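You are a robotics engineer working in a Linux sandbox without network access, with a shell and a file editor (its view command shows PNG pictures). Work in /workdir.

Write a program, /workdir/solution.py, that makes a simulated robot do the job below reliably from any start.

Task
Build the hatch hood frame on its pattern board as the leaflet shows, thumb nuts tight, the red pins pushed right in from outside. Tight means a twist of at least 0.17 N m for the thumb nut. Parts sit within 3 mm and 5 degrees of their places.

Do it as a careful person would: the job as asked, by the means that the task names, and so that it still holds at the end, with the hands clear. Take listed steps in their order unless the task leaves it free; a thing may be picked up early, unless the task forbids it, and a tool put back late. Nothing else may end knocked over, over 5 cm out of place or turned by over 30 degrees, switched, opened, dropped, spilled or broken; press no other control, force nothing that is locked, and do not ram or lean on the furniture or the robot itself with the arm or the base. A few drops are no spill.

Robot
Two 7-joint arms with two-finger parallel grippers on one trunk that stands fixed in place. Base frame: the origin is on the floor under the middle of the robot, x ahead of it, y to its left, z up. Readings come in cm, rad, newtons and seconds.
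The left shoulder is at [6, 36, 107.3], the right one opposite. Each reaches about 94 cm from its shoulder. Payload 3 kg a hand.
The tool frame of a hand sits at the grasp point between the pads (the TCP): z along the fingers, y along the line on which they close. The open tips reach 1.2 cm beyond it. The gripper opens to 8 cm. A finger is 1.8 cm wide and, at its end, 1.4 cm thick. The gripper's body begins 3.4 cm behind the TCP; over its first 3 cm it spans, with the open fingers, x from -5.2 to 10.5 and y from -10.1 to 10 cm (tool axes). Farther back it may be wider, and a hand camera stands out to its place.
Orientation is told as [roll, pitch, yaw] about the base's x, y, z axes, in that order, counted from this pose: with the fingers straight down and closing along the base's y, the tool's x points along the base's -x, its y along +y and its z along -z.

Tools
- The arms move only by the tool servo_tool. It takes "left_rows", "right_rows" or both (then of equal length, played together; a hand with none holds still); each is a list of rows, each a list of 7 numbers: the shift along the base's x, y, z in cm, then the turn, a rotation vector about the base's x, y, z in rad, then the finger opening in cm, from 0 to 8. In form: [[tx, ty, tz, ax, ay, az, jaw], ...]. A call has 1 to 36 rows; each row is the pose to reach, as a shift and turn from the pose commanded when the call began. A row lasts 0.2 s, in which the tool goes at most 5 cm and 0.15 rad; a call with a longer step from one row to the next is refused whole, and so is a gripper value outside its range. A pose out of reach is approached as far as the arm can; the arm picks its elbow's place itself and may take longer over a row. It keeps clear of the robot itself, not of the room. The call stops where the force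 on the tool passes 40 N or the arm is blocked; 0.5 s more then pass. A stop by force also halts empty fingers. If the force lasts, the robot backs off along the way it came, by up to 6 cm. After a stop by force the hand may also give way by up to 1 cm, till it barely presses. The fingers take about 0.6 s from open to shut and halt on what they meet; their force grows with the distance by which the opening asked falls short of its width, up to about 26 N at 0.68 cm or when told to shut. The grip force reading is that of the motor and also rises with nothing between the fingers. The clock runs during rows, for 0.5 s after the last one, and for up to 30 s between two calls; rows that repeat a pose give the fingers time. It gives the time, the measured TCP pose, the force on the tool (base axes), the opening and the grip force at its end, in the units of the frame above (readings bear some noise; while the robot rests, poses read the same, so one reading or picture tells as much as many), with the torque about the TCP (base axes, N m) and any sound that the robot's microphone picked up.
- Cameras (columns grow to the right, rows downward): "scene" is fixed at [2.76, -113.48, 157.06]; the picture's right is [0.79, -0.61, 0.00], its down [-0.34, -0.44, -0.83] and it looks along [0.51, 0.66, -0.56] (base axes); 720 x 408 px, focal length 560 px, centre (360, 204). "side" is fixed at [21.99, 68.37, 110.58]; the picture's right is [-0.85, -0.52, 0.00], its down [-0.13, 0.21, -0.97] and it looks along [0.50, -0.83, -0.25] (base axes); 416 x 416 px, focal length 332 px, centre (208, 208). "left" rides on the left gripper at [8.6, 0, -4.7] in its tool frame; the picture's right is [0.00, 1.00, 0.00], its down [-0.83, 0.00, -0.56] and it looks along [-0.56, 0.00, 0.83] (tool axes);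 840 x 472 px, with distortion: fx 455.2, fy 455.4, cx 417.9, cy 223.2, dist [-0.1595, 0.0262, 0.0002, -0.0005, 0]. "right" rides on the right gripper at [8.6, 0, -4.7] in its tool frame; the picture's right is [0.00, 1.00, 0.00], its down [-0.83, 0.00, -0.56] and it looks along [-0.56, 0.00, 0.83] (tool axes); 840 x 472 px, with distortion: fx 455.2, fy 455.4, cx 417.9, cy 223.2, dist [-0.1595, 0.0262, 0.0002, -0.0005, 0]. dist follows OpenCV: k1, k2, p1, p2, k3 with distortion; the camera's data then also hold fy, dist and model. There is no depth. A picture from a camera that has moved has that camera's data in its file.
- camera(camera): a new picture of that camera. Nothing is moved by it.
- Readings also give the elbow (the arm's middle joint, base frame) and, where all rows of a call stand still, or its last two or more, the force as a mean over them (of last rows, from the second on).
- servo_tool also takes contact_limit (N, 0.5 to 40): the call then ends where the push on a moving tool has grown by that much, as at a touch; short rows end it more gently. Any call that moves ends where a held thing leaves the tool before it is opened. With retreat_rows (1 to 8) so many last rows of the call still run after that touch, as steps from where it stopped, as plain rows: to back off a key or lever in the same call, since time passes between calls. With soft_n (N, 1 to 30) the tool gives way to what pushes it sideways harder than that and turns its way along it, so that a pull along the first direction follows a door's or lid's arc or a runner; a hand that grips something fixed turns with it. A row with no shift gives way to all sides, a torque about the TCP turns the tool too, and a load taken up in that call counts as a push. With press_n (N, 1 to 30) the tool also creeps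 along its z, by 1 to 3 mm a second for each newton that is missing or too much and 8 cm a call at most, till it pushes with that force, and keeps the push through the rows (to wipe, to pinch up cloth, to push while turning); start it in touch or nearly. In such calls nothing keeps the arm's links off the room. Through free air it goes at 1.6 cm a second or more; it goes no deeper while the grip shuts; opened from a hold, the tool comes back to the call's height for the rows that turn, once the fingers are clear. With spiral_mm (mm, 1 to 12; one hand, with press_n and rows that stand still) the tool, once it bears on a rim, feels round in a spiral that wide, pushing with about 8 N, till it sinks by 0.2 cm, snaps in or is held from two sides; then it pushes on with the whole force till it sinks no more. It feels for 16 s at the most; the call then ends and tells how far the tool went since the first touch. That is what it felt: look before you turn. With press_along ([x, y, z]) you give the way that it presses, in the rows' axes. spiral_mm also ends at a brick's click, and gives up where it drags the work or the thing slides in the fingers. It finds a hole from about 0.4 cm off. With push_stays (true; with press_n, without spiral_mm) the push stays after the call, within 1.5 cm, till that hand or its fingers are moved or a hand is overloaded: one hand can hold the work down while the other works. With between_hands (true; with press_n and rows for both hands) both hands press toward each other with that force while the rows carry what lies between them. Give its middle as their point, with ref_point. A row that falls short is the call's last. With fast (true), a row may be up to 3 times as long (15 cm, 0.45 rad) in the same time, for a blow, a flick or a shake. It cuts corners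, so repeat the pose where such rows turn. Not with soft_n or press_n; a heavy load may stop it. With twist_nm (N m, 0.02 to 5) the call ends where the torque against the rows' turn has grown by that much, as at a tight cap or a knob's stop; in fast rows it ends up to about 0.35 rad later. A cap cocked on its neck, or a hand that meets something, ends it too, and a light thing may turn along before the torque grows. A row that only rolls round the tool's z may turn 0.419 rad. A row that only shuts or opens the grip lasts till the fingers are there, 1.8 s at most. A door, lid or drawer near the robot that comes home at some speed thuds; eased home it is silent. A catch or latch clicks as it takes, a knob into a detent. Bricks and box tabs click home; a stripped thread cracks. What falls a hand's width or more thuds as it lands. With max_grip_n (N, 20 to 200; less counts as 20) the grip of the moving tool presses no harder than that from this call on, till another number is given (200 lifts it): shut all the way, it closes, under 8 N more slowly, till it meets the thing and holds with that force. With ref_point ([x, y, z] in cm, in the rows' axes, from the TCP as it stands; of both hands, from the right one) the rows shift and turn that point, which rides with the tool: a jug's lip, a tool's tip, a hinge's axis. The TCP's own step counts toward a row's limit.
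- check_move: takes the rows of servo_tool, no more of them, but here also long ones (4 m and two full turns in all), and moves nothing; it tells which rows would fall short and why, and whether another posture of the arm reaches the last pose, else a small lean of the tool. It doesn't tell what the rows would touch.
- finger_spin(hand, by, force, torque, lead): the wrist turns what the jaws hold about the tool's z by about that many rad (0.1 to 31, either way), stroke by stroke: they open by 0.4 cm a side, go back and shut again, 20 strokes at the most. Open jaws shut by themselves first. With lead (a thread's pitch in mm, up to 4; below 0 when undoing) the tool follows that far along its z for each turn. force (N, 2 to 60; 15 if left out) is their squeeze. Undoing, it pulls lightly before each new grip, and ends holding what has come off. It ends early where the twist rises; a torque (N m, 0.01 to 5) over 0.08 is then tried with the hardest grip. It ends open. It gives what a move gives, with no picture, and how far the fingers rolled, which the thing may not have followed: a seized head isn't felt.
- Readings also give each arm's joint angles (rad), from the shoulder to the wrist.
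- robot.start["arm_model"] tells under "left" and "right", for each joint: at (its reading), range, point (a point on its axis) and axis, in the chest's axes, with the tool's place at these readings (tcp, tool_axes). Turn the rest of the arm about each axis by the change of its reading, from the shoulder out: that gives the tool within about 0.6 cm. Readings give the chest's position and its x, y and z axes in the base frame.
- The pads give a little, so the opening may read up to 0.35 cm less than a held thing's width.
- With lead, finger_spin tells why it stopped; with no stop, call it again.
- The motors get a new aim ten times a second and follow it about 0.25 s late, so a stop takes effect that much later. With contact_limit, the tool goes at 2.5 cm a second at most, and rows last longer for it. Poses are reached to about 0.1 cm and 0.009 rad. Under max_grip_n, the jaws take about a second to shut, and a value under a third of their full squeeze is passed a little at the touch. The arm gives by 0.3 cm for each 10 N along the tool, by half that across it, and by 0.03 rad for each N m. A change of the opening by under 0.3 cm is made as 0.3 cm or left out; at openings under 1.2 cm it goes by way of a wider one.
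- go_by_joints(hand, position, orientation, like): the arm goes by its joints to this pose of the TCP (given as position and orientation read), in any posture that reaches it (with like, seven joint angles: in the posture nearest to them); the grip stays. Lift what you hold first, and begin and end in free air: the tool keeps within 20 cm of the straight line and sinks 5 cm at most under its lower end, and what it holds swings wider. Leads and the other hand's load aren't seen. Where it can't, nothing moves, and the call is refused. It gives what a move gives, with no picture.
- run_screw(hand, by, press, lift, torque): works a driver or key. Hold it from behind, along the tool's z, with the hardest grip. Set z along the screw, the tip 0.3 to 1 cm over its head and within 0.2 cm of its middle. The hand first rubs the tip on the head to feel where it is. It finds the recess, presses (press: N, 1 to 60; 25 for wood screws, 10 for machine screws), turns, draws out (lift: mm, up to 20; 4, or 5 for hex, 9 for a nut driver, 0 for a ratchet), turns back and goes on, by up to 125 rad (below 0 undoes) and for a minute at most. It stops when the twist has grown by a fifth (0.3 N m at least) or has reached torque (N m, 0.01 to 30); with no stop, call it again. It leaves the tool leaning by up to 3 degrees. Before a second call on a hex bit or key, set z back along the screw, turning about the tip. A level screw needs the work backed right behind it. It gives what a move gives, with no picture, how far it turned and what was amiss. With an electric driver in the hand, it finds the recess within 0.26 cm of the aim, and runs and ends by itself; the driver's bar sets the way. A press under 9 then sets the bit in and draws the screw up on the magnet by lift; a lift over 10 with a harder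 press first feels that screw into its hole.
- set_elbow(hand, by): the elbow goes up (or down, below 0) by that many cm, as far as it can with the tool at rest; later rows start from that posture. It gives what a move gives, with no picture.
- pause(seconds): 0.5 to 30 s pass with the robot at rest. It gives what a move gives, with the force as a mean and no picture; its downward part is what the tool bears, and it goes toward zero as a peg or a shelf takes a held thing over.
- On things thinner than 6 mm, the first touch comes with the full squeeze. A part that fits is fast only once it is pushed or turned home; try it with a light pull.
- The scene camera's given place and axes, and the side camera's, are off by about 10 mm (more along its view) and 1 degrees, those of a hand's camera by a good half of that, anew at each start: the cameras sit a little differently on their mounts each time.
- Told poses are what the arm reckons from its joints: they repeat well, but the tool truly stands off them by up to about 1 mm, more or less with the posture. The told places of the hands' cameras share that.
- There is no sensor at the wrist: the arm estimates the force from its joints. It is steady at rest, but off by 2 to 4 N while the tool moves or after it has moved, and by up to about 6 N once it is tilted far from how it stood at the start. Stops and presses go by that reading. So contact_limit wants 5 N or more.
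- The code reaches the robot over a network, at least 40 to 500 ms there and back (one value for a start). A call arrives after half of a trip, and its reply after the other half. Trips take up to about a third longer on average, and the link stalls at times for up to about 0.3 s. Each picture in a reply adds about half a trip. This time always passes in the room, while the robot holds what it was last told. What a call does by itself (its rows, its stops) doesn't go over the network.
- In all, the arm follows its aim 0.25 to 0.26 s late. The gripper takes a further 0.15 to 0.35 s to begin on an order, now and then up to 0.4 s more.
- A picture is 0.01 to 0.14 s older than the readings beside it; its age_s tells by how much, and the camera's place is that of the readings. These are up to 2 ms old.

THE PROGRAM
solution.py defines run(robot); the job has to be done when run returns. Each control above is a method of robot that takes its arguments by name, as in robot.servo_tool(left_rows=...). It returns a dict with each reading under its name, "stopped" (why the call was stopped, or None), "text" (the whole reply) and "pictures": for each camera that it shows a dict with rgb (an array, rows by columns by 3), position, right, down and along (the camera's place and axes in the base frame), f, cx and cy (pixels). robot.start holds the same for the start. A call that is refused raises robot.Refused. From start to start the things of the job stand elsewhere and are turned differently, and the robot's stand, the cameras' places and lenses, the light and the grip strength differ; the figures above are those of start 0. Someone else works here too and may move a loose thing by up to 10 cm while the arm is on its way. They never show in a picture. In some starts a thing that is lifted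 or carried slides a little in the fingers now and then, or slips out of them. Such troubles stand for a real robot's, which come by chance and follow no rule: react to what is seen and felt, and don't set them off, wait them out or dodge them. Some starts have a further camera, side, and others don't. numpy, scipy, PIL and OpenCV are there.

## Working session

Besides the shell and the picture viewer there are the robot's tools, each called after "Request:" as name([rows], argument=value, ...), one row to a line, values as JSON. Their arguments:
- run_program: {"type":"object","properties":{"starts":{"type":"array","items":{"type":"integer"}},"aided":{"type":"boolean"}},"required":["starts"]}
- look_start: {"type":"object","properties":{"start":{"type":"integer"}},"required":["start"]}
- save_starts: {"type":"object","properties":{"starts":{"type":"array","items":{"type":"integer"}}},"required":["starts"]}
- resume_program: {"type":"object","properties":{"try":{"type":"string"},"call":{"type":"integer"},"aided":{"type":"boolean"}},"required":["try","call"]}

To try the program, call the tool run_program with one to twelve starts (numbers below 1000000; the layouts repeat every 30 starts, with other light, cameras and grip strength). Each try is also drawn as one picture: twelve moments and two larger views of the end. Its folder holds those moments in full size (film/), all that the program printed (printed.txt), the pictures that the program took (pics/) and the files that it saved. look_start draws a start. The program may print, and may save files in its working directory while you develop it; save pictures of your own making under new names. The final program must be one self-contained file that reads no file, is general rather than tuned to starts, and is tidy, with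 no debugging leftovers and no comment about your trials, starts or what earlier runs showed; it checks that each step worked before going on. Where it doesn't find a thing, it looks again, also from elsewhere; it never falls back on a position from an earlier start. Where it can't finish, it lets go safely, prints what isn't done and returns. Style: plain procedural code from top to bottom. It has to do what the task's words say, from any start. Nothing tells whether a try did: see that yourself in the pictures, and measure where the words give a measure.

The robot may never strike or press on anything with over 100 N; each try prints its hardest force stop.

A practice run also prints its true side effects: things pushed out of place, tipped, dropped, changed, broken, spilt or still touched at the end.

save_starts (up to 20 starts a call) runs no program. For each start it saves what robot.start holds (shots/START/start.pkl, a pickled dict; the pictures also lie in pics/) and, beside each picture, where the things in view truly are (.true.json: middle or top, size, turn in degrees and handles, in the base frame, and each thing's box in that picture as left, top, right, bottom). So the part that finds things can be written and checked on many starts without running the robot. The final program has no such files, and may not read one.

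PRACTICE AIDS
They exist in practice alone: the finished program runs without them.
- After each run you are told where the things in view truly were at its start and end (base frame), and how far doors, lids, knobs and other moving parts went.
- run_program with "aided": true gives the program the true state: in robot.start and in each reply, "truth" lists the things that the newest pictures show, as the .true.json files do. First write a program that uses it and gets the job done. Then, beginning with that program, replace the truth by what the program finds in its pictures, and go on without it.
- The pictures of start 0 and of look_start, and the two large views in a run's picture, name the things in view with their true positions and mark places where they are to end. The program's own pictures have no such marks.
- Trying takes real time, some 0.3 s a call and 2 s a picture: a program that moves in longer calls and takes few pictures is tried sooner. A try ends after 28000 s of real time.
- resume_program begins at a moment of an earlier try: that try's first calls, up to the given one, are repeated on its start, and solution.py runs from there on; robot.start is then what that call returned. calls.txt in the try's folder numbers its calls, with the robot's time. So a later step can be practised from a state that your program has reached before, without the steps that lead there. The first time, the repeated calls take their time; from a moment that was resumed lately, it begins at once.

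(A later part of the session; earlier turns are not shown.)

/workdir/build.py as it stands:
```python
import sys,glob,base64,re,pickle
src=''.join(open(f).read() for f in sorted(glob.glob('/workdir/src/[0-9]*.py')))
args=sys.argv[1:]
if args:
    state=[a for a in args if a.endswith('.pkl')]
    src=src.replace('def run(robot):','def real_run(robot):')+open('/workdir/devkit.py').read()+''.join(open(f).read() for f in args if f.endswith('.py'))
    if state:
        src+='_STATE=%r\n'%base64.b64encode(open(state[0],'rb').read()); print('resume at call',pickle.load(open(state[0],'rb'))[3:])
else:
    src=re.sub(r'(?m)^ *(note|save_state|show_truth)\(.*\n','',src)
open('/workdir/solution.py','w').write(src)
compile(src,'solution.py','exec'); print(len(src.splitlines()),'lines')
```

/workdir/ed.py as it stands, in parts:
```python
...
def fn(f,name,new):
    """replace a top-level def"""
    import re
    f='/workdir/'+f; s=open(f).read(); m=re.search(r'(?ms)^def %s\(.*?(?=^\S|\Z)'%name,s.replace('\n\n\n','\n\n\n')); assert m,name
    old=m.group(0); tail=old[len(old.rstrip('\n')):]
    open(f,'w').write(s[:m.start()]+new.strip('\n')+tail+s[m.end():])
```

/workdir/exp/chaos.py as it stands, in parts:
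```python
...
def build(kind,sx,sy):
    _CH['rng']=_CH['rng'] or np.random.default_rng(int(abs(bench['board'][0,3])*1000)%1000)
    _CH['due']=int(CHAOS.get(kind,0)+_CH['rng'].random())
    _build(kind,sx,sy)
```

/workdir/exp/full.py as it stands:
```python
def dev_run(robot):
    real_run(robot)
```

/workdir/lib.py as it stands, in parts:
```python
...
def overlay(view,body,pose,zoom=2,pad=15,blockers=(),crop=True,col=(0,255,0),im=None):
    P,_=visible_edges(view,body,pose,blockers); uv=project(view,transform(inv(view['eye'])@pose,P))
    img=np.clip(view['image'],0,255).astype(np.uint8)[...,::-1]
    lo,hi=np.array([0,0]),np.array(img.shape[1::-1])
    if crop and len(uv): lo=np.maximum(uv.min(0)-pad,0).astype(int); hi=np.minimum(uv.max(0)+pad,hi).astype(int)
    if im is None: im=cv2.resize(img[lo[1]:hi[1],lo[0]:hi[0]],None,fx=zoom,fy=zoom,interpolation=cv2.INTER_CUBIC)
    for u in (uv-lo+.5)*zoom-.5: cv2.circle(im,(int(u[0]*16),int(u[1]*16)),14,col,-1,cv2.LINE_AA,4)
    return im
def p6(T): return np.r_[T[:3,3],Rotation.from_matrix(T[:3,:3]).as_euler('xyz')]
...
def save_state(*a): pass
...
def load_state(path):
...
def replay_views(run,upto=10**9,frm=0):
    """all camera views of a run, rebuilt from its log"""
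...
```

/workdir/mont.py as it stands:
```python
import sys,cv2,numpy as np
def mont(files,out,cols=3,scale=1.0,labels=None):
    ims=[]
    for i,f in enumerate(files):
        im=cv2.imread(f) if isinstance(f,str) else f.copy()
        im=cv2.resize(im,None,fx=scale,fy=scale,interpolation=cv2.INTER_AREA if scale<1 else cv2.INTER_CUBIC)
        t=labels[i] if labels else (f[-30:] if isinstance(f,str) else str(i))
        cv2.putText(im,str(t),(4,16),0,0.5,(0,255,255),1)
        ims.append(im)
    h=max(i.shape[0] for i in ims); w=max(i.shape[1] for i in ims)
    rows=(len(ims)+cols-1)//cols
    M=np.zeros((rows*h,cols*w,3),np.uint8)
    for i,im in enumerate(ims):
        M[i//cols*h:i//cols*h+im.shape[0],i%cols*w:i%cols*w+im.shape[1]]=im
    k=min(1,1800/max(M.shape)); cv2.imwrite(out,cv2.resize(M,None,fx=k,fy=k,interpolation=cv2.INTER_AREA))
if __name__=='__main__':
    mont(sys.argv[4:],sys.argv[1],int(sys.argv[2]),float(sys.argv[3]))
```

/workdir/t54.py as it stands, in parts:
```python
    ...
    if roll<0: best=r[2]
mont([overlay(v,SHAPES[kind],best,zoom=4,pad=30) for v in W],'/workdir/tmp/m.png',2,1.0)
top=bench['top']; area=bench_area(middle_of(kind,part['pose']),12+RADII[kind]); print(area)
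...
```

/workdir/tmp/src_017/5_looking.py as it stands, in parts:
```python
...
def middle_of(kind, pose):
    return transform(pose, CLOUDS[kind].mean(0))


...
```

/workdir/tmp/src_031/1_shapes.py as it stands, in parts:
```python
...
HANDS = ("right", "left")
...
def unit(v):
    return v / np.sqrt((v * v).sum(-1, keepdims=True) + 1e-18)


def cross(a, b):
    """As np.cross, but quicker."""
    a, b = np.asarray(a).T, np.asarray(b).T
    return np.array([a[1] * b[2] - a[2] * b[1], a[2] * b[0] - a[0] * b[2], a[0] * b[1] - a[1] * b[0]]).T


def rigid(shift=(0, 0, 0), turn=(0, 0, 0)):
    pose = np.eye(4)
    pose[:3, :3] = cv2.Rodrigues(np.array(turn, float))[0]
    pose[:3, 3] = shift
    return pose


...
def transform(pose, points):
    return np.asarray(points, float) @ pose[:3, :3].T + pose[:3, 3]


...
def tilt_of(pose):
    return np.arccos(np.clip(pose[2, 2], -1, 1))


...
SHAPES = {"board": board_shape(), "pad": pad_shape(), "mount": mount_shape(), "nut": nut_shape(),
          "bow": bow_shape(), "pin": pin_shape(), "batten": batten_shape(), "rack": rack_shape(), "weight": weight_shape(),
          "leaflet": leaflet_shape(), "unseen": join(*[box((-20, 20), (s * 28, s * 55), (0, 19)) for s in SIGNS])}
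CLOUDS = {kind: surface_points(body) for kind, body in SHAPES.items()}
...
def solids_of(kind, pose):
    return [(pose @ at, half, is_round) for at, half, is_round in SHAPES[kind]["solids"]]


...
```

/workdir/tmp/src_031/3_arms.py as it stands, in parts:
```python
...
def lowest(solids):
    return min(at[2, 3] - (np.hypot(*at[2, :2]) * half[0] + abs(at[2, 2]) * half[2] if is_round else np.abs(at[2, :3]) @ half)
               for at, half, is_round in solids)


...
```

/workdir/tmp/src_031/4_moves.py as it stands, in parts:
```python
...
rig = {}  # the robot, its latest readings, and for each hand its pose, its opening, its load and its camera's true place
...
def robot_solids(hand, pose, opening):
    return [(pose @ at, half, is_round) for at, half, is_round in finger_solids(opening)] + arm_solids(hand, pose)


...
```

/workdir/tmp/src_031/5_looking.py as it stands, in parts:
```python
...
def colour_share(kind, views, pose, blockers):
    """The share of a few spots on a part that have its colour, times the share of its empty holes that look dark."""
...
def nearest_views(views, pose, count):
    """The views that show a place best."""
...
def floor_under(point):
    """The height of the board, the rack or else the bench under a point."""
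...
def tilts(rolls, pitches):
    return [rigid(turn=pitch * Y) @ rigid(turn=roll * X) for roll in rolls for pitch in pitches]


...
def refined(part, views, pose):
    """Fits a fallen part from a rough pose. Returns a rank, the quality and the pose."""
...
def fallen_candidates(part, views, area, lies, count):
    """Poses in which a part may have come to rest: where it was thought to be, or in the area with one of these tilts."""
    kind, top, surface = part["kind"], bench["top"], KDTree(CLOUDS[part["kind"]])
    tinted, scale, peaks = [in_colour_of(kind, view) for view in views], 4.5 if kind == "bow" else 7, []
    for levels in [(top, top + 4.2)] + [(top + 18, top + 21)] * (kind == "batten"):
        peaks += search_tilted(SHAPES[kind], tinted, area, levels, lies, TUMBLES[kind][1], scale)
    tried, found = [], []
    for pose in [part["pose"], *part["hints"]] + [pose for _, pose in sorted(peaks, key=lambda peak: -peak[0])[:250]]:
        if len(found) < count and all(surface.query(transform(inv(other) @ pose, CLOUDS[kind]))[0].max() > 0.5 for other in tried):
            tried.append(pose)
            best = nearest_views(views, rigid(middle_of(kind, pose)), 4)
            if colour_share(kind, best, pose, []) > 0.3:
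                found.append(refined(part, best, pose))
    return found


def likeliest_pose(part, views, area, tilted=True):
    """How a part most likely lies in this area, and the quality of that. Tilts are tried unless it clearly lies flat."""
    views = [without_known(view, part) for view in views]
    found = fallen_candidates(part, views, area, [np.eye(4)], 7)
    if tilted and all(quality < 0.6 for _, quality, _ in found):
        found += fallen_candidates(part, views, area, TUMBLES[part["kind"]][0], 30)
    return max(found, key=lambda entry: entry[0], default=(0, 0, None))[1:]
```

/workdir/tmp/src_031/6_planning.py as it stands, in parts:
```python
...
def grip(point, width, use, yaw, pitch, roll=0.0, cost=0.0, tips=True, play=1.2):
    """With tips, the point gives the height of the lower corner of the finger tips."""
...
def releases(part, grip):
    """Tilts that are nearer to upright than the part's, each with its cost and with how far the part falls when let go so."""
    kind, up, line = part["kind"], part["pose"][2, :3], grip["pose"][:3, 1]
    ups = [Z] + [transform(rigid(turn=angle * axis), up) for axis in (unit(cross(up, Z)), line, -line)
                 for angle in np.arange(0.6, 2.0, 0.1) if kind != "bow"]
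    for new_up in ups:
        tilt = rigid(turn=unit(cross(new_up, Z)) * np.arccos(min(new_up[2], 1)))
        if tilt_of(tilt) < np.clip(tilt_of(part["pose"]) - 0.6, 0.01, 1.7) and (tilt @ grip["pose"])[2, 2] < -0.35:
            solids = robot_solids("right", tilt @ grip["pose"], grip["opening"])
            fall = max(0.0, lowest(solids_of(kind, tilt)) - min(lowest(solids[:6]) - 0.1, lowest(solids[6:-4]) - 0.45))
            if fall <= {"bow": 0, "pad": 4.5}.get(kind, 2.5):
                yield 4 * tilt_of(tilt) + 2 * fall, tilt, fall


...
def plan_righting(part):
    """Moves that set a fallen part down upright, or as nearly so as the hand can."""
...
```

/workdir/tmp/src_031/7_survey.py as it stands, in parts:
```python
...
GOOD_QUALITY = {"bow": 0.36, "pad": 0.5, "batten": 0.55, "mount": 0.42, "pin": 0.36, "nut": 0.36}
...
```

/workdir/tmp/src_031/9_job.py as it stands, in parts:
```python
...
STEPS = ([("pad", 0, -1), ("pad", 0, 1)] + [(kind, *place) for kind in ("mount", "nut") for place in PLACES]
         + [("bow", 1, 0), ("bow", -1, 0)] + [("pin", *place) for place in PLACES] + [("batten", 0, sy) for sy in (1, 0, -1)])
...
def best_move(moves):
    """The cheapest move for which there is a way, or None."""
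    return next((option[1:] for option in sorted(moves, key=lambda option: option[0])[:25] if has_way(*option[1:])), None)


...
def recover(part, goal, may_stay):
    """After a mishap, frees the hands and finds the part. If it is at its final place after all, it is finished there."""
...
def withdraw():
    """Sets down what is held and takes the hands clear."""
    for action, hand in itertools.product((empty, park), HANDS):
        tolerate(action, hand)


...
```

```bash
cd /workdir; export OMP_NUM_THREADS=1 OPENBLAS_NUM_THREADS=1; cat ed.py; python - <<'EOF'
import re
p='/workdir/src/5_looking.py'; s=open(p).read()
old=s[s.index("    tried, found = [], []\n    for pose in [part[\"pose\"]"):s.index("def likeliest_pose")]
new='''    tried, found = [], []
    for pose in [part["pose"], *part["hints"]] + [pose for _, pose in sorted(peaks, key=lambda peak: -peak[0])[:500]]:
        if len(found) >= count * (1 if any(quality > GOOD_QUALITY[kind] for _, quality, _ in found) else 5):
            break
        if all(surface.query(transform(inv(other) @ pose, CLOUDS[kind]))[0].max() > 0.5 for other in tried):
            tried.append(pose)
            best = nearest_views(views, rigid(middle_of(kind, pose)), 4)
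            if colour_share(kind, best, pose, []) > 0.3:
                found.append(refined(part, best, pose))
    return found


'''
s=s.replace(old,new)
s=s.replace('''    """Poses in which a part may have come to rest: where it was thought to be, or in the area with one of these tilts."""''','''    """Poses in which a part may have come to rest: where it was thought to be, or in the area with one of these tilts.

    More than count are tried as long as none fits well.
    """''')
open(p,'w').write(s)
p='/workdir/src/6_planning.py'; s=open(p).read()
old=s[s.index("    kind, up, line = part[\"kind\"]"):s.index("    for new_up in ups:")]
new='''    kind, up = part["kind"], part["pose"][2, :3]
    line = X if kind in ("pad", "batten") else grip["pose"][:3, 1]
    ups = [Z] + [transform(rigid(turn=angle * axis), up) for axis in (unit(cross(up, Z)), line, -line)
                 for angle in np.arange(0.6, 2.0, 0.1) if kind != "bow"]
'''
s=s.replace(old,new)
open(p,'w').write(s)
EOF
time python t53.py 030_start33 t646 mount 83 86 12; time python t53.py 030_start32 t238 pad 36 39 12
```

```text
def sub(f,a,b,n=1):
    f='/workdir/'+f; s=open(f).read(); assert a in s,(f,a); open(f,'w').write(s.replace(a,b,n))
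def fn(f,name,new):
    """replace a top-level def"""
    import re
    f='/workdir/'+f; s=open(f).read(); m=re.search(r'(?ms)^def %s\(.*?(?=^\S|\Z)'%name,s.replace('\n\n\n','\n\n\n')); assert m,name
    old=m.group(0); tail=old[len(old.rstrip('\n')):]
    open(f,'w').write(s[:m.start()]+new.strip('\n')+tail+s[m.end():])
52s 0.48265000576162437 [ 69.572 -33.54   74.907  -0.613   0.003   3.135] [ 65.609 -34.091  75.714]
  cand 0.483 979 1585 1.0 True [ 69.572 -33.54   74.907  -0.613   0.003   3.135]
  cand 0.279 934 1585 1.0 True [ 69.334 -36.015  75.386   1.526  -0.144   3.127]
  cand 0.26 406 1585 1.0 True [ 84.711 -27.891  78.938   0.067  -0.551   3.   ]
  cand 0.245 337 1585 1.0 True [ 84.665 -26.928  78.881  -0.063  -0.558  -2.928]
[([84.3, -29.0, 78.0], -90.0, 0), ([84.3, -3.0, 78.0], -90.0, 0), ([67.0, -34.5, 76.2], 90.0, 35), ([67.3, -3.0, 78.0], 90.0, 0)]
mount right shift width 2.72 take-z [ 0.01  0.4  -0.92] put-z [-0.14 -0.14 -0.98] new tilt 0.00 fall 0.00 4s
57s 0.8623090424552031 [74.417 -5.602 77.07   2.691  0.    -3.04 ] [74.389 -5.327 76.5  ]
  cand 0.862 879 1389 1.0 True [74.417 -5.602 77.07   2.691  0.    -3.04 ]
  cand 0.862 879 1389 1.0 True [74.417 -5.602 77.07   2.691  0.    -3.04 ]
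  cand 0.862 879 1389 1.0 True [74.417 -5.602 77.07   2.691  0.    -3.04 ]
  cand 0.862 879 1389 1.0 True [74.417 -5.602 77.07   2.691  0.    -3.04 ]
[([75.9, -24.0, 76.2], -90.0, 0), ([74.3, -5.1, 76.2], 95.0, 154)]
pad right right width 3.6963129541310114 take-z [ 0.01 -0.1  -1.  ] put-z [-0.01  0.78 -0.62] new tilt 1.69 fall 3.83 17s
real	1m0.716s
user	1m0.415s
sys	0m0.261s

real	1m15.881s
user	1m15.830s
sys	0m0.552s
```

```bash
cd /workdir; grep -n -A12 "TROUBLE" runs/030_start32/notes.txt | grep -v cand | head -20 | cut -c1-200; cat exp/chaos.py; ls exp; cat > exp/rec.py <<'EOF'
def dev_run(robot):
    load_state(robot)
    k=sum(t['built'] for t in things)-1
    part=[h for h in rig['held'].values() if h] or [t for t in things if t['kind']==STEPS[k][0] and t['hints'] and not t['built']]
    recover(part[0],{'pose':part[0]['pose'],'way':2*Z},False)
    build(*STEPS[k]); save_state('s%d'%(k+1))
    withdraw()
EOF
python build.py exp/rec.py runs/030_start32/t238.pkl
```

```text
40:  90    238 p35 TROUBLE the left hand was stopped on its way
41-  90    238 p35 truth [75.9, -24.0, 76.2]/-90.0 [74.3, -5.1, 76.2]/95.0
42-  90    238 p35 STATE t238
# practice only: drops the held part once per step, early in its carry
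_play=play; _follow=follow_route; _CH={'armed':False,'due':False,'rng':None}
def follow_route(hand,goal):
    held=rig['held'][hand]
    _CH['armed']=bool(held) and _CH['due'] and held['grip']['use']!='right' and distance(tool(hand),goal)>6
    try: _follow(hand,goal)
    finally: _CH['armed']=False
def play(hand,poses,**options):
    if not _CH['armed']: return _play(hand,poses,**options)
    _CH['armed']=False; _CH['due']-=1; held=rig['held'][hand]
    k=int(min(len(poses)-1,_CH['rng'].integers(3,11))); start=tool(hand); w=float(reading(hand,'finger_gap'))
    if held['kind']=='bow':
        far=[i for i,p in enumerate(poses) if norm((p-start)[:2,3])>_CH['rng'].uniform(7,14)]; k=far[0] if far else k
        p=poses[k]; a=(p@held['in_hand'])[:3,1]; s=_CH['rng'].choice([-1,1])
        poses=poses[:k]+[turned(p,s*a*t,p[:3,3]) for t in (0.05,0.1,0.15,0.15,0.15,0.15,0.15)]; k=len(poses)-1
        if k>30: _play(hand,poses[:k-30]); poses=poses[k-30:]; k=30; start=tool(hand)
    rows=[[*(p[:3,3]-start[:3,3]),*turn_between(start,p),0.0 if i<k-3 else min(8,w+0.5)] for i,p in enumerate(poses[:k+1])]
    command('servo_tool',**{hand+'_rows':np.round(rows,4).tolist()}); rig['pose'][hand]=read_pose(hand)
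    command('pause',seconds=1); set_fingers(hand,0.0); note('CHAOS drop',rig['held'][hand]['kind'],k,reading(hand,'position'))
    return True
_build=build
def build(kind,sx,sy):
    _CH['rng']=_CH['rng'] or np.random.default_rng(int(abs(bench['board'][0,3])*1000)%1000)
    _CH['due']=int(CHAOS.get(kind,0)+_CH['rng'].random())
    _build(kind,sx,sy)
bowtest.py
c_bow.py
c_prop.py
chaos.py
common.py
e1.py
e2.py
e3.py
e4.py
e5.py
e6.py
e7.py
e8.py
e9.py
full.py
go.py
one.py
r.py
to12.py
resume at call (90,)
2250 lines
```

Request:
resume_program(try="030_start32", call=90, aided=true)

```text
start 32: the program ran to its end; ended at 1303 s after 216 calls; force stops 1, the hardest at 40 N; side effects: none; picture: runs/032_start32/film.png
truly, at the start (base frame, cm): teak pad middle [72.9, 9.6, 75.0], turned -90.0 degrees; teak pad middle [78.1, 18.4, 75.0], turned -93.0 degrees; deck mount middle [57.7, -53.6, 75.6], turned -70.0 degrees; quick pin middle [58.7, -11.1, 74.7], turned 178.0 degrees; deck mount middle [93.7, -48.3, 75.6], turned -3.0 degrees; quick pin middle [57.0, -22.7, 74.7], turned 173.0 degrees; deck mount middle [69.2, -51.8, 75.6], turned -125.0 degrees; quick pin middle [55.6, -32.3, 74.7], turned -179.0 degrees; deck mount middle [83.6, -51.5, 75.6], turned -172.0 degrees; quick pin middle [59.1, -45.2, 74.7], turned 174.0 degrees; hood bow middle [74.0, 32.1, 83.6], turned 0.0 degrees; hood bow middle [74.0, 24.9, 83.6], turned 0.0 degrees; roof batten middle [73.2, -32.4, 74.5], turned -85.0 degrees; roof batten middle [77.5, -37.9, 74.5], turned -88.0 degrees; roof batten middle [77.5, -43.3, 74.5], turned -88.0 degrees; thumb nut middle [60.3, 18.8, 75.0], turned 28.0 degrees
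truly, at the end (base frame, cm): teak pad middle [75.9, -24.0, 76.2], turned -90.0 degrees; teak pad middle [73.8, -6.6, 76.2], turned -90.0 degrees; deck mount middle [57.7, -53.6, 75.6], turned -70.0 degrees; quick pin middle [57.7, 15.7, 74.7], turned 130.0 degrees; deck mount middle [93.7, -48.3, 75.6], turned -3.0 degrees; quick pin middle [57.0, -22.7, 74.7], turned 173.0 degrees; deck mount middle [69.2, -51.8, 75.6], turned -125.0 degrees; quick pin middle [55.6, -32.3, 74.7], turned -179.0 degrees; deck mount middle [83.6, -51.5, 75.6], turned -172.0 degrees; quick pin middle [59.1, -45.2, 74.7], turned 174.0 degrees; hood bow middle [74.0, 32.1, 83.6], turned 0.0 degrees; hood bow middle [74.0, 24.9, 83.6], turned 0.0 degrees; roof batten middle [73.2, -32.4, 74.5], turned -85.0 degrees; roof batten middle [77.5, -37.9, 74.5], turned -88.0 degrees; roof batten middle [77.5, -43.3, 74.5], turned -88.0 degrees; thumb nut middle [60.3, 18.8, 75.0], turned 28.0 degrees
Trying again, as the fingers missed the pad.
Trying again, as the fingers missed the pad.
Trying again, as the fingers missed the pad.
Trying again, as the pad did not come up.
Trying again, as the right hand was stopped on its way.
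CRASH Trouble('no way was found to fit a pad')
```

```bash
cd /workdir; grep -E "=====plan|TROUBLE|built|seated|found|fork|CRASH|pushed|!!|shut|truth|feel|neigh" runs/032_start32/notes.txt | grep -v "cand" | cut -c1-230
```

```text
 105    304 p6 found pad 0.85 [74.421 -5.599 77.112  2.688  0.    -3.04 ]
 105    304 p6 neighbour pin 0.481 [ 58.658 -11.196  74.808   0.      0.     -1.582] [ 58.779 -11.28   74.774  -0.007   0.007  -1.586]
 105    304 p6 neighbour nut 0.695 [58.113 -3.344 74.068  0.     0.     0.   ] [58.299 -3.354 74.019 -0.005 -0.023 -0.   ]
 105    304 p6 =====plan pad 0 1 right right [ 0.     0.47  -0.167  0.55   0.     0.   ] from [74.421 -5.599 77.112  2.688  0.    -3.04 ] to [73.828 -7.612 81.06   1.688  0.001 -3.133] False
 109    336 p7 feel False 0.022 [-0.8  1.3  0.7]
 110    338 p7 shut 1.18 24.6 [-1.3 -2.1 16.2]
 112    341 p7 TROUBLE the fingers missed the pad
 112    341 p7 truth [75.9, -24.0, 76.2]/-90.0 [74.5, -5.1, 77.0]/108.0
 122    395 p11 found pad 0.679 [74.731 -6.122 76.995  1.571  0.    -3.039]
 122    395 p11 neighbour pin 0.483 [ 58.779 -11.28   74.808   0.      0.     -1.586] [ 58.759 -11.243  74.707  -0.001   0.036  -1.592]
 122    395 p11 neighbour nut 0.685 [58.275 -3.348 74.068  0.     0.    -0.   ] [58.274 -3.344 73.995 -0.019 -0.019  0.   ]
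 122    395 p11 =====plan pad 0 1 right right [ 0.     0.     0.6   -1.571  0.    -3.142] from [74.731 -6.122 76.995  1.571  0.    -3.039] to [73.827 -7.468 79.239  0.871  0.    -3.135] False
 126    427 p12 feel False 0.019 [-0.1  1.4  0.3]
 127    429 p12 shut 1.2 25.4 [0.  1.2 0.6]
 130    436 p12 feel False 0.004 [-0.5  2.2 -0.8]
 141    488 p16 found pad 0.769 [73.812 -1.868 77.053  2.689  0.    -0.034]
 141    488 p16 neighbour pin 0.43 [ 58.759 -11.243  74.808   0.      0.     -1.592] [ 58.72  -11.212  74.71   -0.019   0.014  -1.589]
 141    488 p16 neighbour nut 0.47 [58.254 -3.324 74.068  0.     0.     0.   ] [58.202 -3.273 73.927  0.004 -0.031  0.   ]
 141    488 p16 neighbour nut 0.677 [57.887  1.956 74.068  0.     0.     0.   ] [58.01   1.937 73.982  0.004 -0.017 -0.   ]
 141    488 p16 =====plan pad 0 1 right right [ 0.     0.47  -0.167 -0.55   0.     3.142] from [73.812 -1.868 77.137  2.689  0.    -0.034] to [73.828 -7.612 81.05   1.689  0.001 -3.134] False
 145    516 p17 feel False -0.01 [-0.4  0.9 -0.1]
 146    518 p17 shut 1.18 24.9 [-1.   2.5  8.7]
 148    522 p17 TROUBLE the fingers missed the pad
 148    522 p17 truth [75.9, -24.0, 76.2]/-90.0 [73.8, -2.3, 77.0]/60.0
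 157    574 p21 found pad 0.576 [73.864 -1.296 77.098  1.569  0.001 -0.027]
 157    574 p21 neighbour nut 0.713 [58.169 -3.276 74.068  0.     0.     0.   ] [58.408 -3.302 74.106  0.014 -0.053  0.   ]
 157    574 p21 neighbour nut 0.689 [57.991  1.933 74.068  0.     0.    -0.   ] [58.041  1.864 73.96  -0.015 -0.036 -0.   ]
 157    574 p21 =====plan pad 0 1 right right [0.    0.    0.6   1.571 0.    0.   ] from [73.864 -1.296 77.079  1.569  0.001 -0.027] to [ 73.855 -11.467  79.26    0.869   0.001  -3.134] False
 161    614 p22 feel False -0.008 [-0.4  1.4  1.9]
 162    616 p22 shut 1.2 24.9 [-0.4  1.4  1.9]
 167    630 p22 feel False 0.032 [ 0.   2.1 -1.9]
 178    686 p26 found pad 0.821 [73.83  -5.779 77.087  2.687 -0.     0.028]
 178    686 p26 neighbour pin 0.446 [ 58.72  -11.212  74.808   0.      0.     -1.589] [ 58.753 -11.237  74.801  -0.008  -0.028  -1.584]
 178    686 p26 neighbour nut 0.686 [58.353 -3.317 74.068  0.     0.     0.   ] [58.233 -3.314 73.99  -0.006 -0.002  0.001]
 178    686 p26 neighbour nut 0.667 [58.003  1.879 74.068  0.     0.    -0.   ] [57.958  1.928 73.96   0.004 -0.002 -0.001]
 178    686 p26 =====plan pad 0 1 right right [ 0.     0.47  -0.167 -0.55   0.     3.142] from [73.83  -5.779 77.087  2.687 -0.     0.028] to [73.827 -7.612 81.072  1.687 -0.    -3.135] False
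 182    717 p27 feel False 0.038 [0.2 1.4 0.7]
 183    717 p27 !! servo_tool stopped in row 2 (right hand): the force on the tool passed its limit at 40 N (the readings are from after the []
 183    718 p27 shut 1.18 25.2 [-0.6  0.7  0.8]
 185    721 p27 TROUBLE the fingers missed the pad
 185    721 p27 truth [75.9, -24.0, 76.2]/-90.0 [73.9, -5.9, 77.0]/-117.0
 195    775 p31 found pad 0.685 [73.957 -4.948 76.996  1.569 -0.     0.037]
 195    775 p31 neighbour pin 0.395 [ 58.753 -11.237  74.808   0.      0.     -1.584] [ 58.768 -11.257  74.809  -0.006  -0.014  -1.592]
 195    775 p31 neighbour nut 0.526 [58.231 -3.308 74.068  0.     0.     0.001] [58.295 -3.369 74.004 -0.025 -0.028  0.001]
 195    775 p31 =====plan pad 0 1 right right [ 0.     0.     0.6   -1.571  0.    -3.142] from [73.957 -4.948 76.996  1.569 -0.     0.037] to [ 73.854 -11.467  79.253   0.869  -0.     -3.135] False
 199    812 p32 feel False -0.055 [0.4 0.9 0.2]
 200    813 p32 shut 1.2 24.9 [0.9 1.2 1.7]
 204    827 p32 feel False -0.001 [-0.8  0.4 -0.6]
 215    881 p36 found pad 0.778 [74.002 -5.788 77.161  2.681  0.     0.029]
 215    881 p36 neighbour pin 0.47 [ 58.768 -11.257  74.808   0.      0.     -1.592] [ 58.769 -11.251  74.829  -0.005  -0.016  -1.582]
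 215    881 p36 neighbour nut 0.64 [58.266 -3.343 74.068  0.     0.     0.001] [58.316 -3.357 74.023 -0.04  -0.065  0.002]
 215    881 p36 neighbour nut 0.637 [57.956  1.924 74.068  0.     0.    -0.001] [58.073  1.842 74.12  -0.033 -0.057 -0.   ]
 215    881 p36 =====plan pad 0 1 right right [0.    0.261 0.174 0.55  0.    0.   ] from [74.002 -5.788 77.149  2.681  0.     0.029] to [ 73.856 -11.613  81.372   1.681   0.001  -3.134] False
 219    915 p37 feel False 0.002 [ 1.1 -0.4  1.4]
 220    916 p37 shut 3.58 25.4 [ 1.2 -0.6  1.1]
 221    916 p37 !! servo_tool stopped in row 4 (right hand): the held thing left the tool; the commanded pose is now the measured one []
 221    918 p37 TROUBLE the pad did not come up
 221    918 p37 truth [75.9, -24.0, 76.2]/-90.0 [74.0, -6.3, 78.2]/88.0
 222    918 p37 !! servo_tool stopped in row 3 (right hand): the force on the tool changed by as much as was asked; the commanded pose now l []
 222    919 p37 feel True 2.917 [-0.1  0.4  0.7]
 223    919 p37 !! servo_tool stopped in row 2 (right hand): the force on the tool changed by as much as was asked; the commanded pose now l []
 223    920 p37 feel True 2.917 [0.1 0.5 0.6]
 234    973 p41 found pad 0.704 [73.934 -5.165 77.031  1.567  0.     0.036]
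 234    973 p41 neighbour pin 0.386 [ 58.769 -11.251  74.808   0.      0.     -1.582] [ 58.757 -11.261  74.743   0.003   0.026  -1.59 ]
 234    973 p41 neighbour nut 0.591 [58.248 -3.314 74.068  0.     0.     0.002] [58.257 -3.394 73.981 -0.037 -0.033  0.002]
 234    973 p41 =====plan pad 0 1 right right [ 0.     0.     0.6   -1.571  0.    -3.142] from [73.934 -5.165 77.069  1.567  0.     0.036] to [73.827 -7.505 78.309  0.967  0.    -3.135] False
 238   1010 p42 feel False -0.005 [1.1 0.5 0.4]
 239   1011 p42 shut 1.2 24.7 [1.  0.6 0.5]
 242   1024 p42 feel False 0.021 [ 1.3  1.3 -0.6]
 253   1077 p46 found pad 0.645 [73.849 -6.354 77.095  1.573 -0.002 -3.129]
 253   1077 p46 neighbour pin 0.406 [ 58.757 -11.261  74.808   0.      0.     -1.59 ] [ 58.742 -11.285  74.706  -0.019   0.024  -1.587]
 253   1077 p46 neighbour nut 0.656 [58.222 -3.355 74.068  0.     0.     0.002] [58.305 -3.35  73.999 -0.032 -0.045  0.002]
 253   1077 p46 =====plan pad 0 1 right right [0.    0.    0.6   1.571 0.    0.   ] from [73.849 -6.354 77.094  1.573 -0.002 -3.129] to [ 73.853 -11.469  79.222   0.873  -0.002  -3.135] False
 257   1101 p47 feel False 0.003 [0.7 0.5 0.6]
 258   1103 p47 shut 1.2 25.1 [0.8 0.8 0.7]
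 261   1110 p47 feel False -0.028 [0.7 1.5 0.3]
 273   1167 p51 found pad 0.765 [73.845 -6.61  77.259 -3.129  0.003 -3.134]
 273   1167 p51 neighbour pin 0.378 [ 58.742 -11.285  74.808   0.      0.     -1.587] [ 58.814 -11.256  74.797   0.005   0.01   -1.565]
 273   1167 p51 neighbour nut 0.648 [58.257 -3.317 74.068  0.     0.     0.002] [58.218 -3.336 73.994 -0.017 -0.013  0.003]
 273   1167 p51 =====plan pad 0 1 right fit [0.    0.    1.9   3.142 0.    1.963] from [58.205 -3.318 74.068  0.     0.     0.003] to [ 57.393 -17.099  74.068   0.      0.      0.007] False
 277   1206 p52 feel False -0.008 [ 1.9 -0.2  0.2]
 278   1208 p52 shut 2.33 25.0 [ 1.9 -0.2  0.3]
 281   1213 p52 !! servo_tool stopped in row 4 (right hand): the force on the tool changed by as much as was asked; the commanded pose now l []
 281   1214 p52 feel True 0.172 [-0.8  0.8  1. ]
 282   1215 p52 feel False 0.172 [-1.9  0.3  5.4]
 285   1219 p53 =====plan pad 0 1 right shift [-1.462  0.     0.865  3.142 -0.5    3.142] from [ 58.814 -11.256  74.808   0.      0.     -1.565] to [57.191 11.901 74.808  0.     0.    -3.135] False
 290   1246 p54 feel False 0.057 [0.3 1.5 1.4]
 291   1248 p54 shut 1.4 24.9 [0.4 1.5 1.8]
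 294   1258 p54 !! servo_tool stopped in row 8 (right hand): the held thing left the tool; the commanded pose is now the measured one []
 294   1260 p54 TROUBLE the right hand was stopped on its way
 294   1260 p54 truth [75.9, -24.0, 76.2]/-90.0 [73.8, -6.6, 76.2]/-90.0
 306   1303 p58 found pin 0.505 [57.611 15.611 74.792 -0.009  0.007 -2.442]
 306   1303 p58 neighbour nut 0.588 [55.298 15.736 74.068  0.     0.     0.   ] [55.234 15.817 74.035  0.006 -0.007  0.   ]
 306   1303 p58 neighbour nut 0.532 [60.353 18.755 74.068  0.     0.     0.   ] [60.28  18.764 74.063 -0.011 -0.004  0.   ]
 306   1303 p58 CRASH Traceback (most recent call last):
    raise Trouble(f"no way was found to fit a {kind}")
<run_path>.Trouble: no way was found to fit a pad
```

View /workdir/runs/032_start32/film.png

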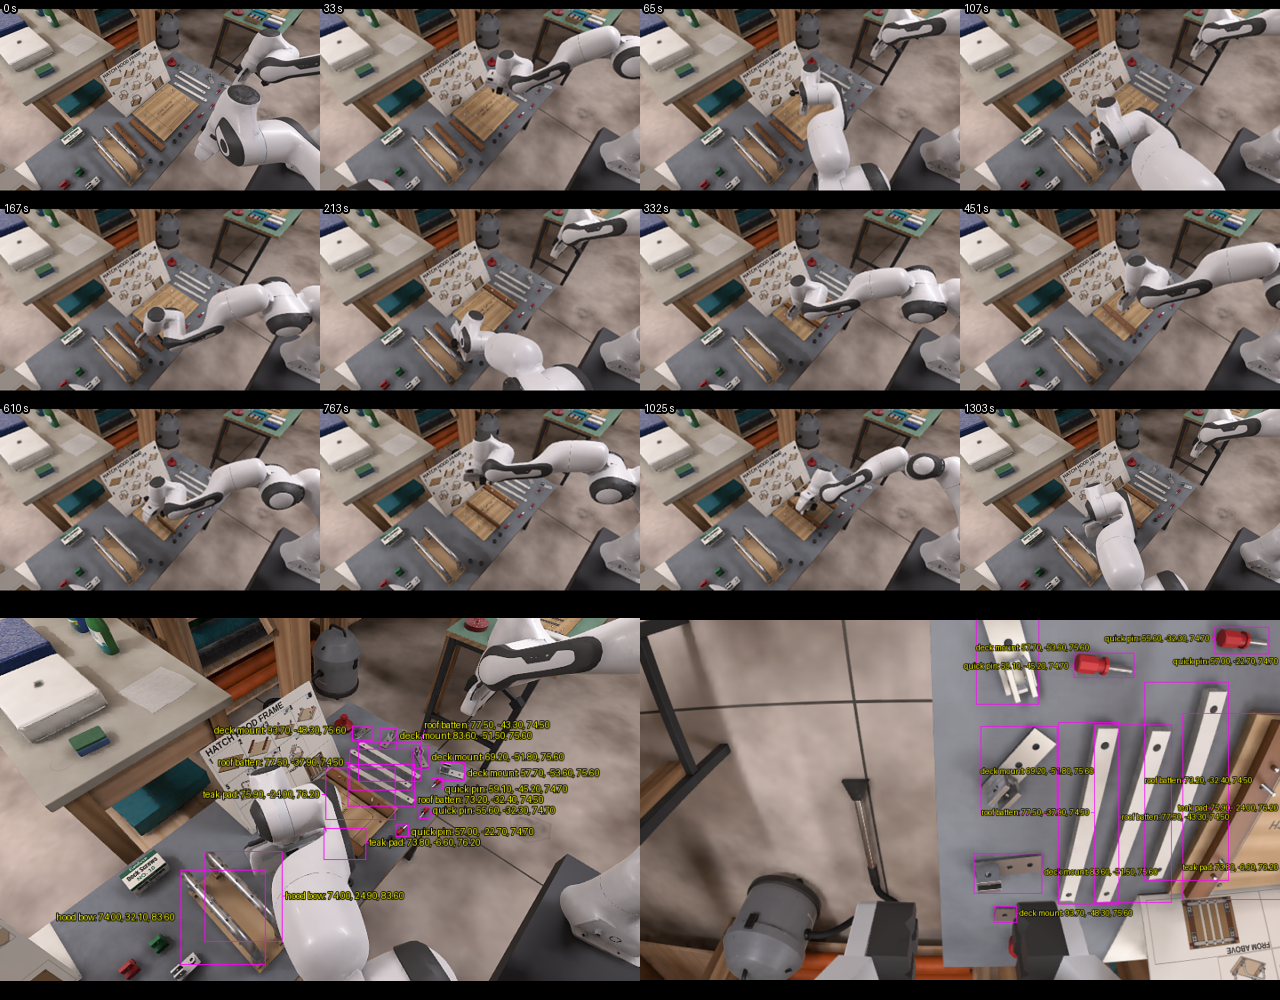

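```bash
cd /workdir; export OMP_NUM_THREADS=1 OPENBLAS_NUM_THREADS=1; cat > t55.py <<'EOF'
from lib import *
run='032_start32'; load_state(run+'/t341')
V=[v for v in replay_views(run) if 8<=v['pic']<=13]
p=rigid((74.731,-6.122,76.995),Rotation.from_euler('xyz',[1.571,0,-3.039]).as_rotvec())
for v in V: print(v['pic'],[(t['centre'],t['yaw'],t['tilt']) for t in v['truth'] or [] if t['name'].endswith('pad')])
mont([overlay(v,SHAPES['pad'],p,zoom=1.5,pad=40) for v in V],'/workdir/tmp/m.png',2,1.0)
EOF
python t55.py; grep -n "cand" runs/032_start32/notes.txt | awk '$3=="p11"||$4=="p11"' | sort -k6 -n -r | head -5 | cut -c1-200
```

```text
8 [([75.9, -24.0, 76.2], -90.0, 0), ([74.5, -5.1, 77.0], 108.0, 90)]
9 [([75.9, -24.0, 76.2], -90.0, 0), ([74.5, -5.1, 77.0], 108.0, 90)]
10 [([75.9, -24.0, 76.2], -90.0, 0), ([74.5, -5.1, 77.0], 108.0, 90)]
11 [([75.9, -24.0, 76.2], -90.0, 0), ([74.5, -5.1, 77.0], 108.0, 90)]
12 [([75.9, -24.0, 76.2], -90.0, 0), ([74.5, -5.1, 77.0], 108.0, 90)]
13 [([75.9, -24.0, 76.2], -90.0, 0), ([73.7, -2.3, 76.2], 88.0, 154)]
95: 122    395 p11   cand 0.685 251 457 1.0 True [58.274 -3.344 73.995 -0.019 -0.019  0.   ]
89: 122    395 p11   cand 0.679 1004 1389 1.0 True [74.731 -6.122 76.995  1.571  0.    -3.039]
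93: 122    395 p11   cand 0.483 541 821 1.0 True [ 58.759 -11.243  74.707  -0.001   0.036  -1.592]
91: 122    395 p11   cand 0.0 964 1389 0.528 False [74.233 -7.546 80.673  1.688 -0.004 -3.11 ]
90: 122    395 p11   cand 0.0 849 1389 0.974 False [74.271 -4.873 76.696  2.679 -0.001 -3.039]
```

View /workdir/tmp/m.png

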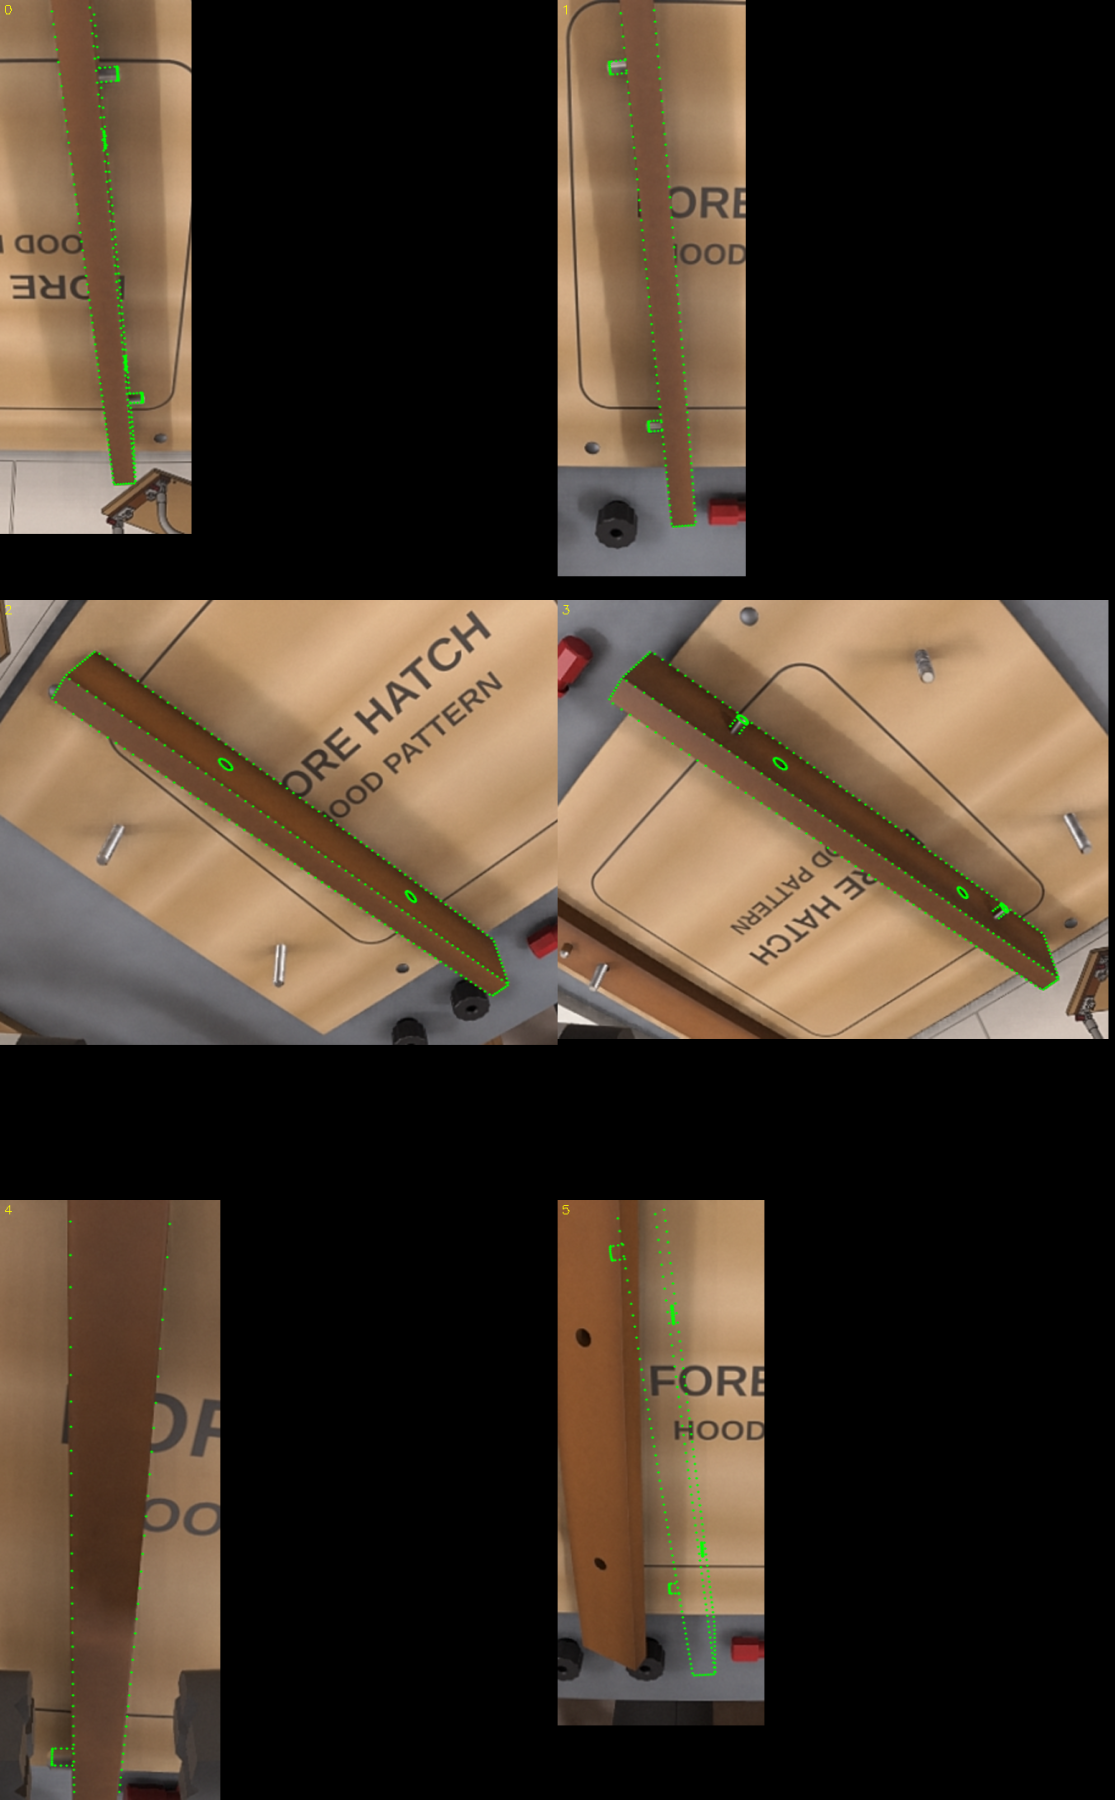

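```bash
cd /workdir; export OMP_NUM_THREADS=1 OPENBLAS_NUM_THREADS=1; python - <<'EOF'
from ed import *
fn('src/6_planning.py','releases','''
def releases(part, grip):
    """Tilts that are nearer to upright than the part's, each with its cost and with how far the part falls when let go so.

    An overturned pad comes round in stages: onto its pegs and an edge, onto that edge, and onto its bottom.
    """
    kind, up, lying = part["kind"], part["pose"][2, :3], tilt_of(part["pose"])
    line, gain = X if kind in ("pad", "batten") else grip["pose"][:3, 1], 0.4 if kind == "pad" else 0.6
    wanted = np.clip(lying - gain, 0.01, pi if kind == "pad" and lying > 2.9 else 1.7)
    ups = [Z] + [transform(rigid(turn=angle * axis), up) for axis in (unit(cross(up, Z)), line, -line)
                 for angle in np.arange(gain + 0.05, 2.0, 0.1) if kind != "bow"]
    for new_up in ups:
        tilt = rigid(turn=unit(cross(new_up, Z)) * np.arccos(min(new_up[2], 1)))
        if tilt_of(tilt) < wanted and (tilt @ grip["pose"])[2, 2] < -0.35:
            solids = robot_solids("right", tilt @ grip["pose"], grip["opening"])
            fall = max(0.0, lowest(solids_of(kind, tilt)) - min(lowest(solids[:6]) - 0.1, lowest(solids[6:-4]) - 0.45))
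            if fall <= {"bow": 0, "pad": 4.5}.get(kind, 2.5):
                yield 4 * tilt_of(tilt) + (6 if kind == "pad" else 2) * fall, tilt, fall
''')
EOF
cat > t56.py <<'EOF'
from lib import *
import time
run='032_start32'; load_state(run+'/t341'); part=[t for t in things if t['kind']=='pad' and not t['built']][0]; kind='pad'; rig['held']=dict.fromkeys(HANDS)
for x in ([74.731,-6.122,76.995,1.571,0,-3.039],[74.421,-5.599,77.112,2.688,0,-3.04],[73.845,-6.61,77.259,-3.129,0.003,-3.134]):
    part['pose']=rigid(x[:3],Rotation.from_euler('xyz',x[3:]).as_rotvec()); t=time.time()
    ch=best_move(plan_righting(part))
    if ch:
        pt,h,g,goal=ch; print(pt['kind'],h,g['use'],p6(g['pose']),'width',g['width'],'take-z',(pt['pose']@g['pose'])[:3,2].round(2),'put-z',(goal['pose']@g['pose'])[:3,2].round(2),'new tilt %.2f fall %.2f'%(tilt_of(goal['pose']),lowest(solids_of(kind,goal['pose']))-floor_under(middle_of(kind,goal['pose']))),'%.0fs'%(time.time()-t))
    else: print('no plan')
EOF
python t56.py
```

```text
pad right right [ 0.     0.5    0.6   -1.571  0.    -3.142] width 1.2000000000000002 take-z [ 0. -0. -1.] put-z [-0.    0.43 -0.9 ] new tilt 1.12 fall 0.00 12s
pad right right [ 0.     0.47  -0.167  0.55   0.     0.   ] width 3.6963129541310114 take-z [ 0.01 -0.1  -1.  ] put-z [-0.01  0.82 -0.58] new tilt 1.64 fall 4.36 12s
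pad right right [-0.011 -0.266 -0.26   0.3   -0.012  3.138] width 3.793835608845789 take-z [-0.01  0.28 -0.96] put-z [ 0.08  0.62 -0.78] new tilt 2.18 fall 0.00 17s
```

```bash
cd /workdir; python build.py exp/rec.py runs/030_start32/t238.pkl
```

```text
resume at call (90,)
2254 lines
```

Request:
resume_program(try="030_start32", call=90, aided=true)

```text
start 32: the program ran to its end; ended at 498 s after 73 calls; force stops 0; side effects: none; picture: runs/033_start32/film.png
truly, at the start (base frame, cm): teak pad middle [72.9, 9.6, 75.0], turned -90.0 degrees; teak pad middle [78.1, 18.4, 75.0], turned -93.0 degrees; deck mount middle [57.7, -53.6, 75.6], turned -70.0 degrees; quick pin middle [58.7, -11.1, 74.7], turned 178.0 degrees; deck mount middle [93.7, -48.3, 75.6], turned -3.0 degrees; quick pin middle [57.0, -22.7, 74.7], turned 173.0 degrees; deck mount middle [69.2, -51.8, 75.6], turned -125.0 degrees; quick pin middle [55.6, -32.3, 74.7], turned -179.0 degrees; deck mount middle [83.6, -51.5, 75.6], turned -172.0 degrees; quick pin middle [59.1, -45.2, 74.7], turned 174.0 degrees; hood bow middle [74.0, 32.1, 83.6], turned 0.0 degrees; hood bow middle [74.0, 24.9, 83.6], turned 0.0 degrees; roof batten middle [73.2, -32.4, 74.5], turned -85.0 degrees; roof batten middle [77.5, -37.9, 74.5], turned -88.0 degrees; roof batten middle [77.5, -43.3, 74.5], turned -88.0 degrees; thumb nut middle [60.3, 18.8, 75.0], turned 28.0 degrees
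truly, at the end (base frame, cm): teak pad middle [75.9, -24.0, 76.2], turned -90.0 degrees; teak pad middle [75.7, 1.9, 76.2], turned -90.0 degrees; deck mount middle [57.7, -53.6, 75.6], turned -70.0 degrees; quick pin middle [58.7, -11.1, 74.7], turned 178.0 degrees; deck mount middle [93.7, -48.3, 75.6], turned -3.0 degrees; quick pin middle [57.0, -22.7, 74.7], turned 173.0 degrees; deck mount middle [69.2, -51.8, 75.6], turned -125.0 degrees; quick pin middle [55.6, -32.3, 74.7], turned -179.0 degrees; deck mount middle [83.6, -51.5, 75.6], turned -172.0 degrees; quick pin middle [59.1, -45.2, 74.7], turned 174.0 degrees; hood bow middle [74.0, 32.1, 83.6], turned 0.0 degrees; hood bow middle [74.0, 24.9, 83.6], turned 0.0 degrees; roof batten middle [73.2, -32.4, 74.5], turned -85.0 degrees; roof batten middle [77.5, -37.9, 74.5], turned -88.0 degrees; roof batten middle [77.5, -43.3, 74.5], turned -88.0 degrees; thumb nut middle [60.3, 18.8, 75.0], turned 28.0 degrees
Trying again, as the fingers missed the pad.
```

```bash
cd /workdir; python build.py exp/full.py; cp src/* tmp/src_031/
```

```text
2248 lines
```

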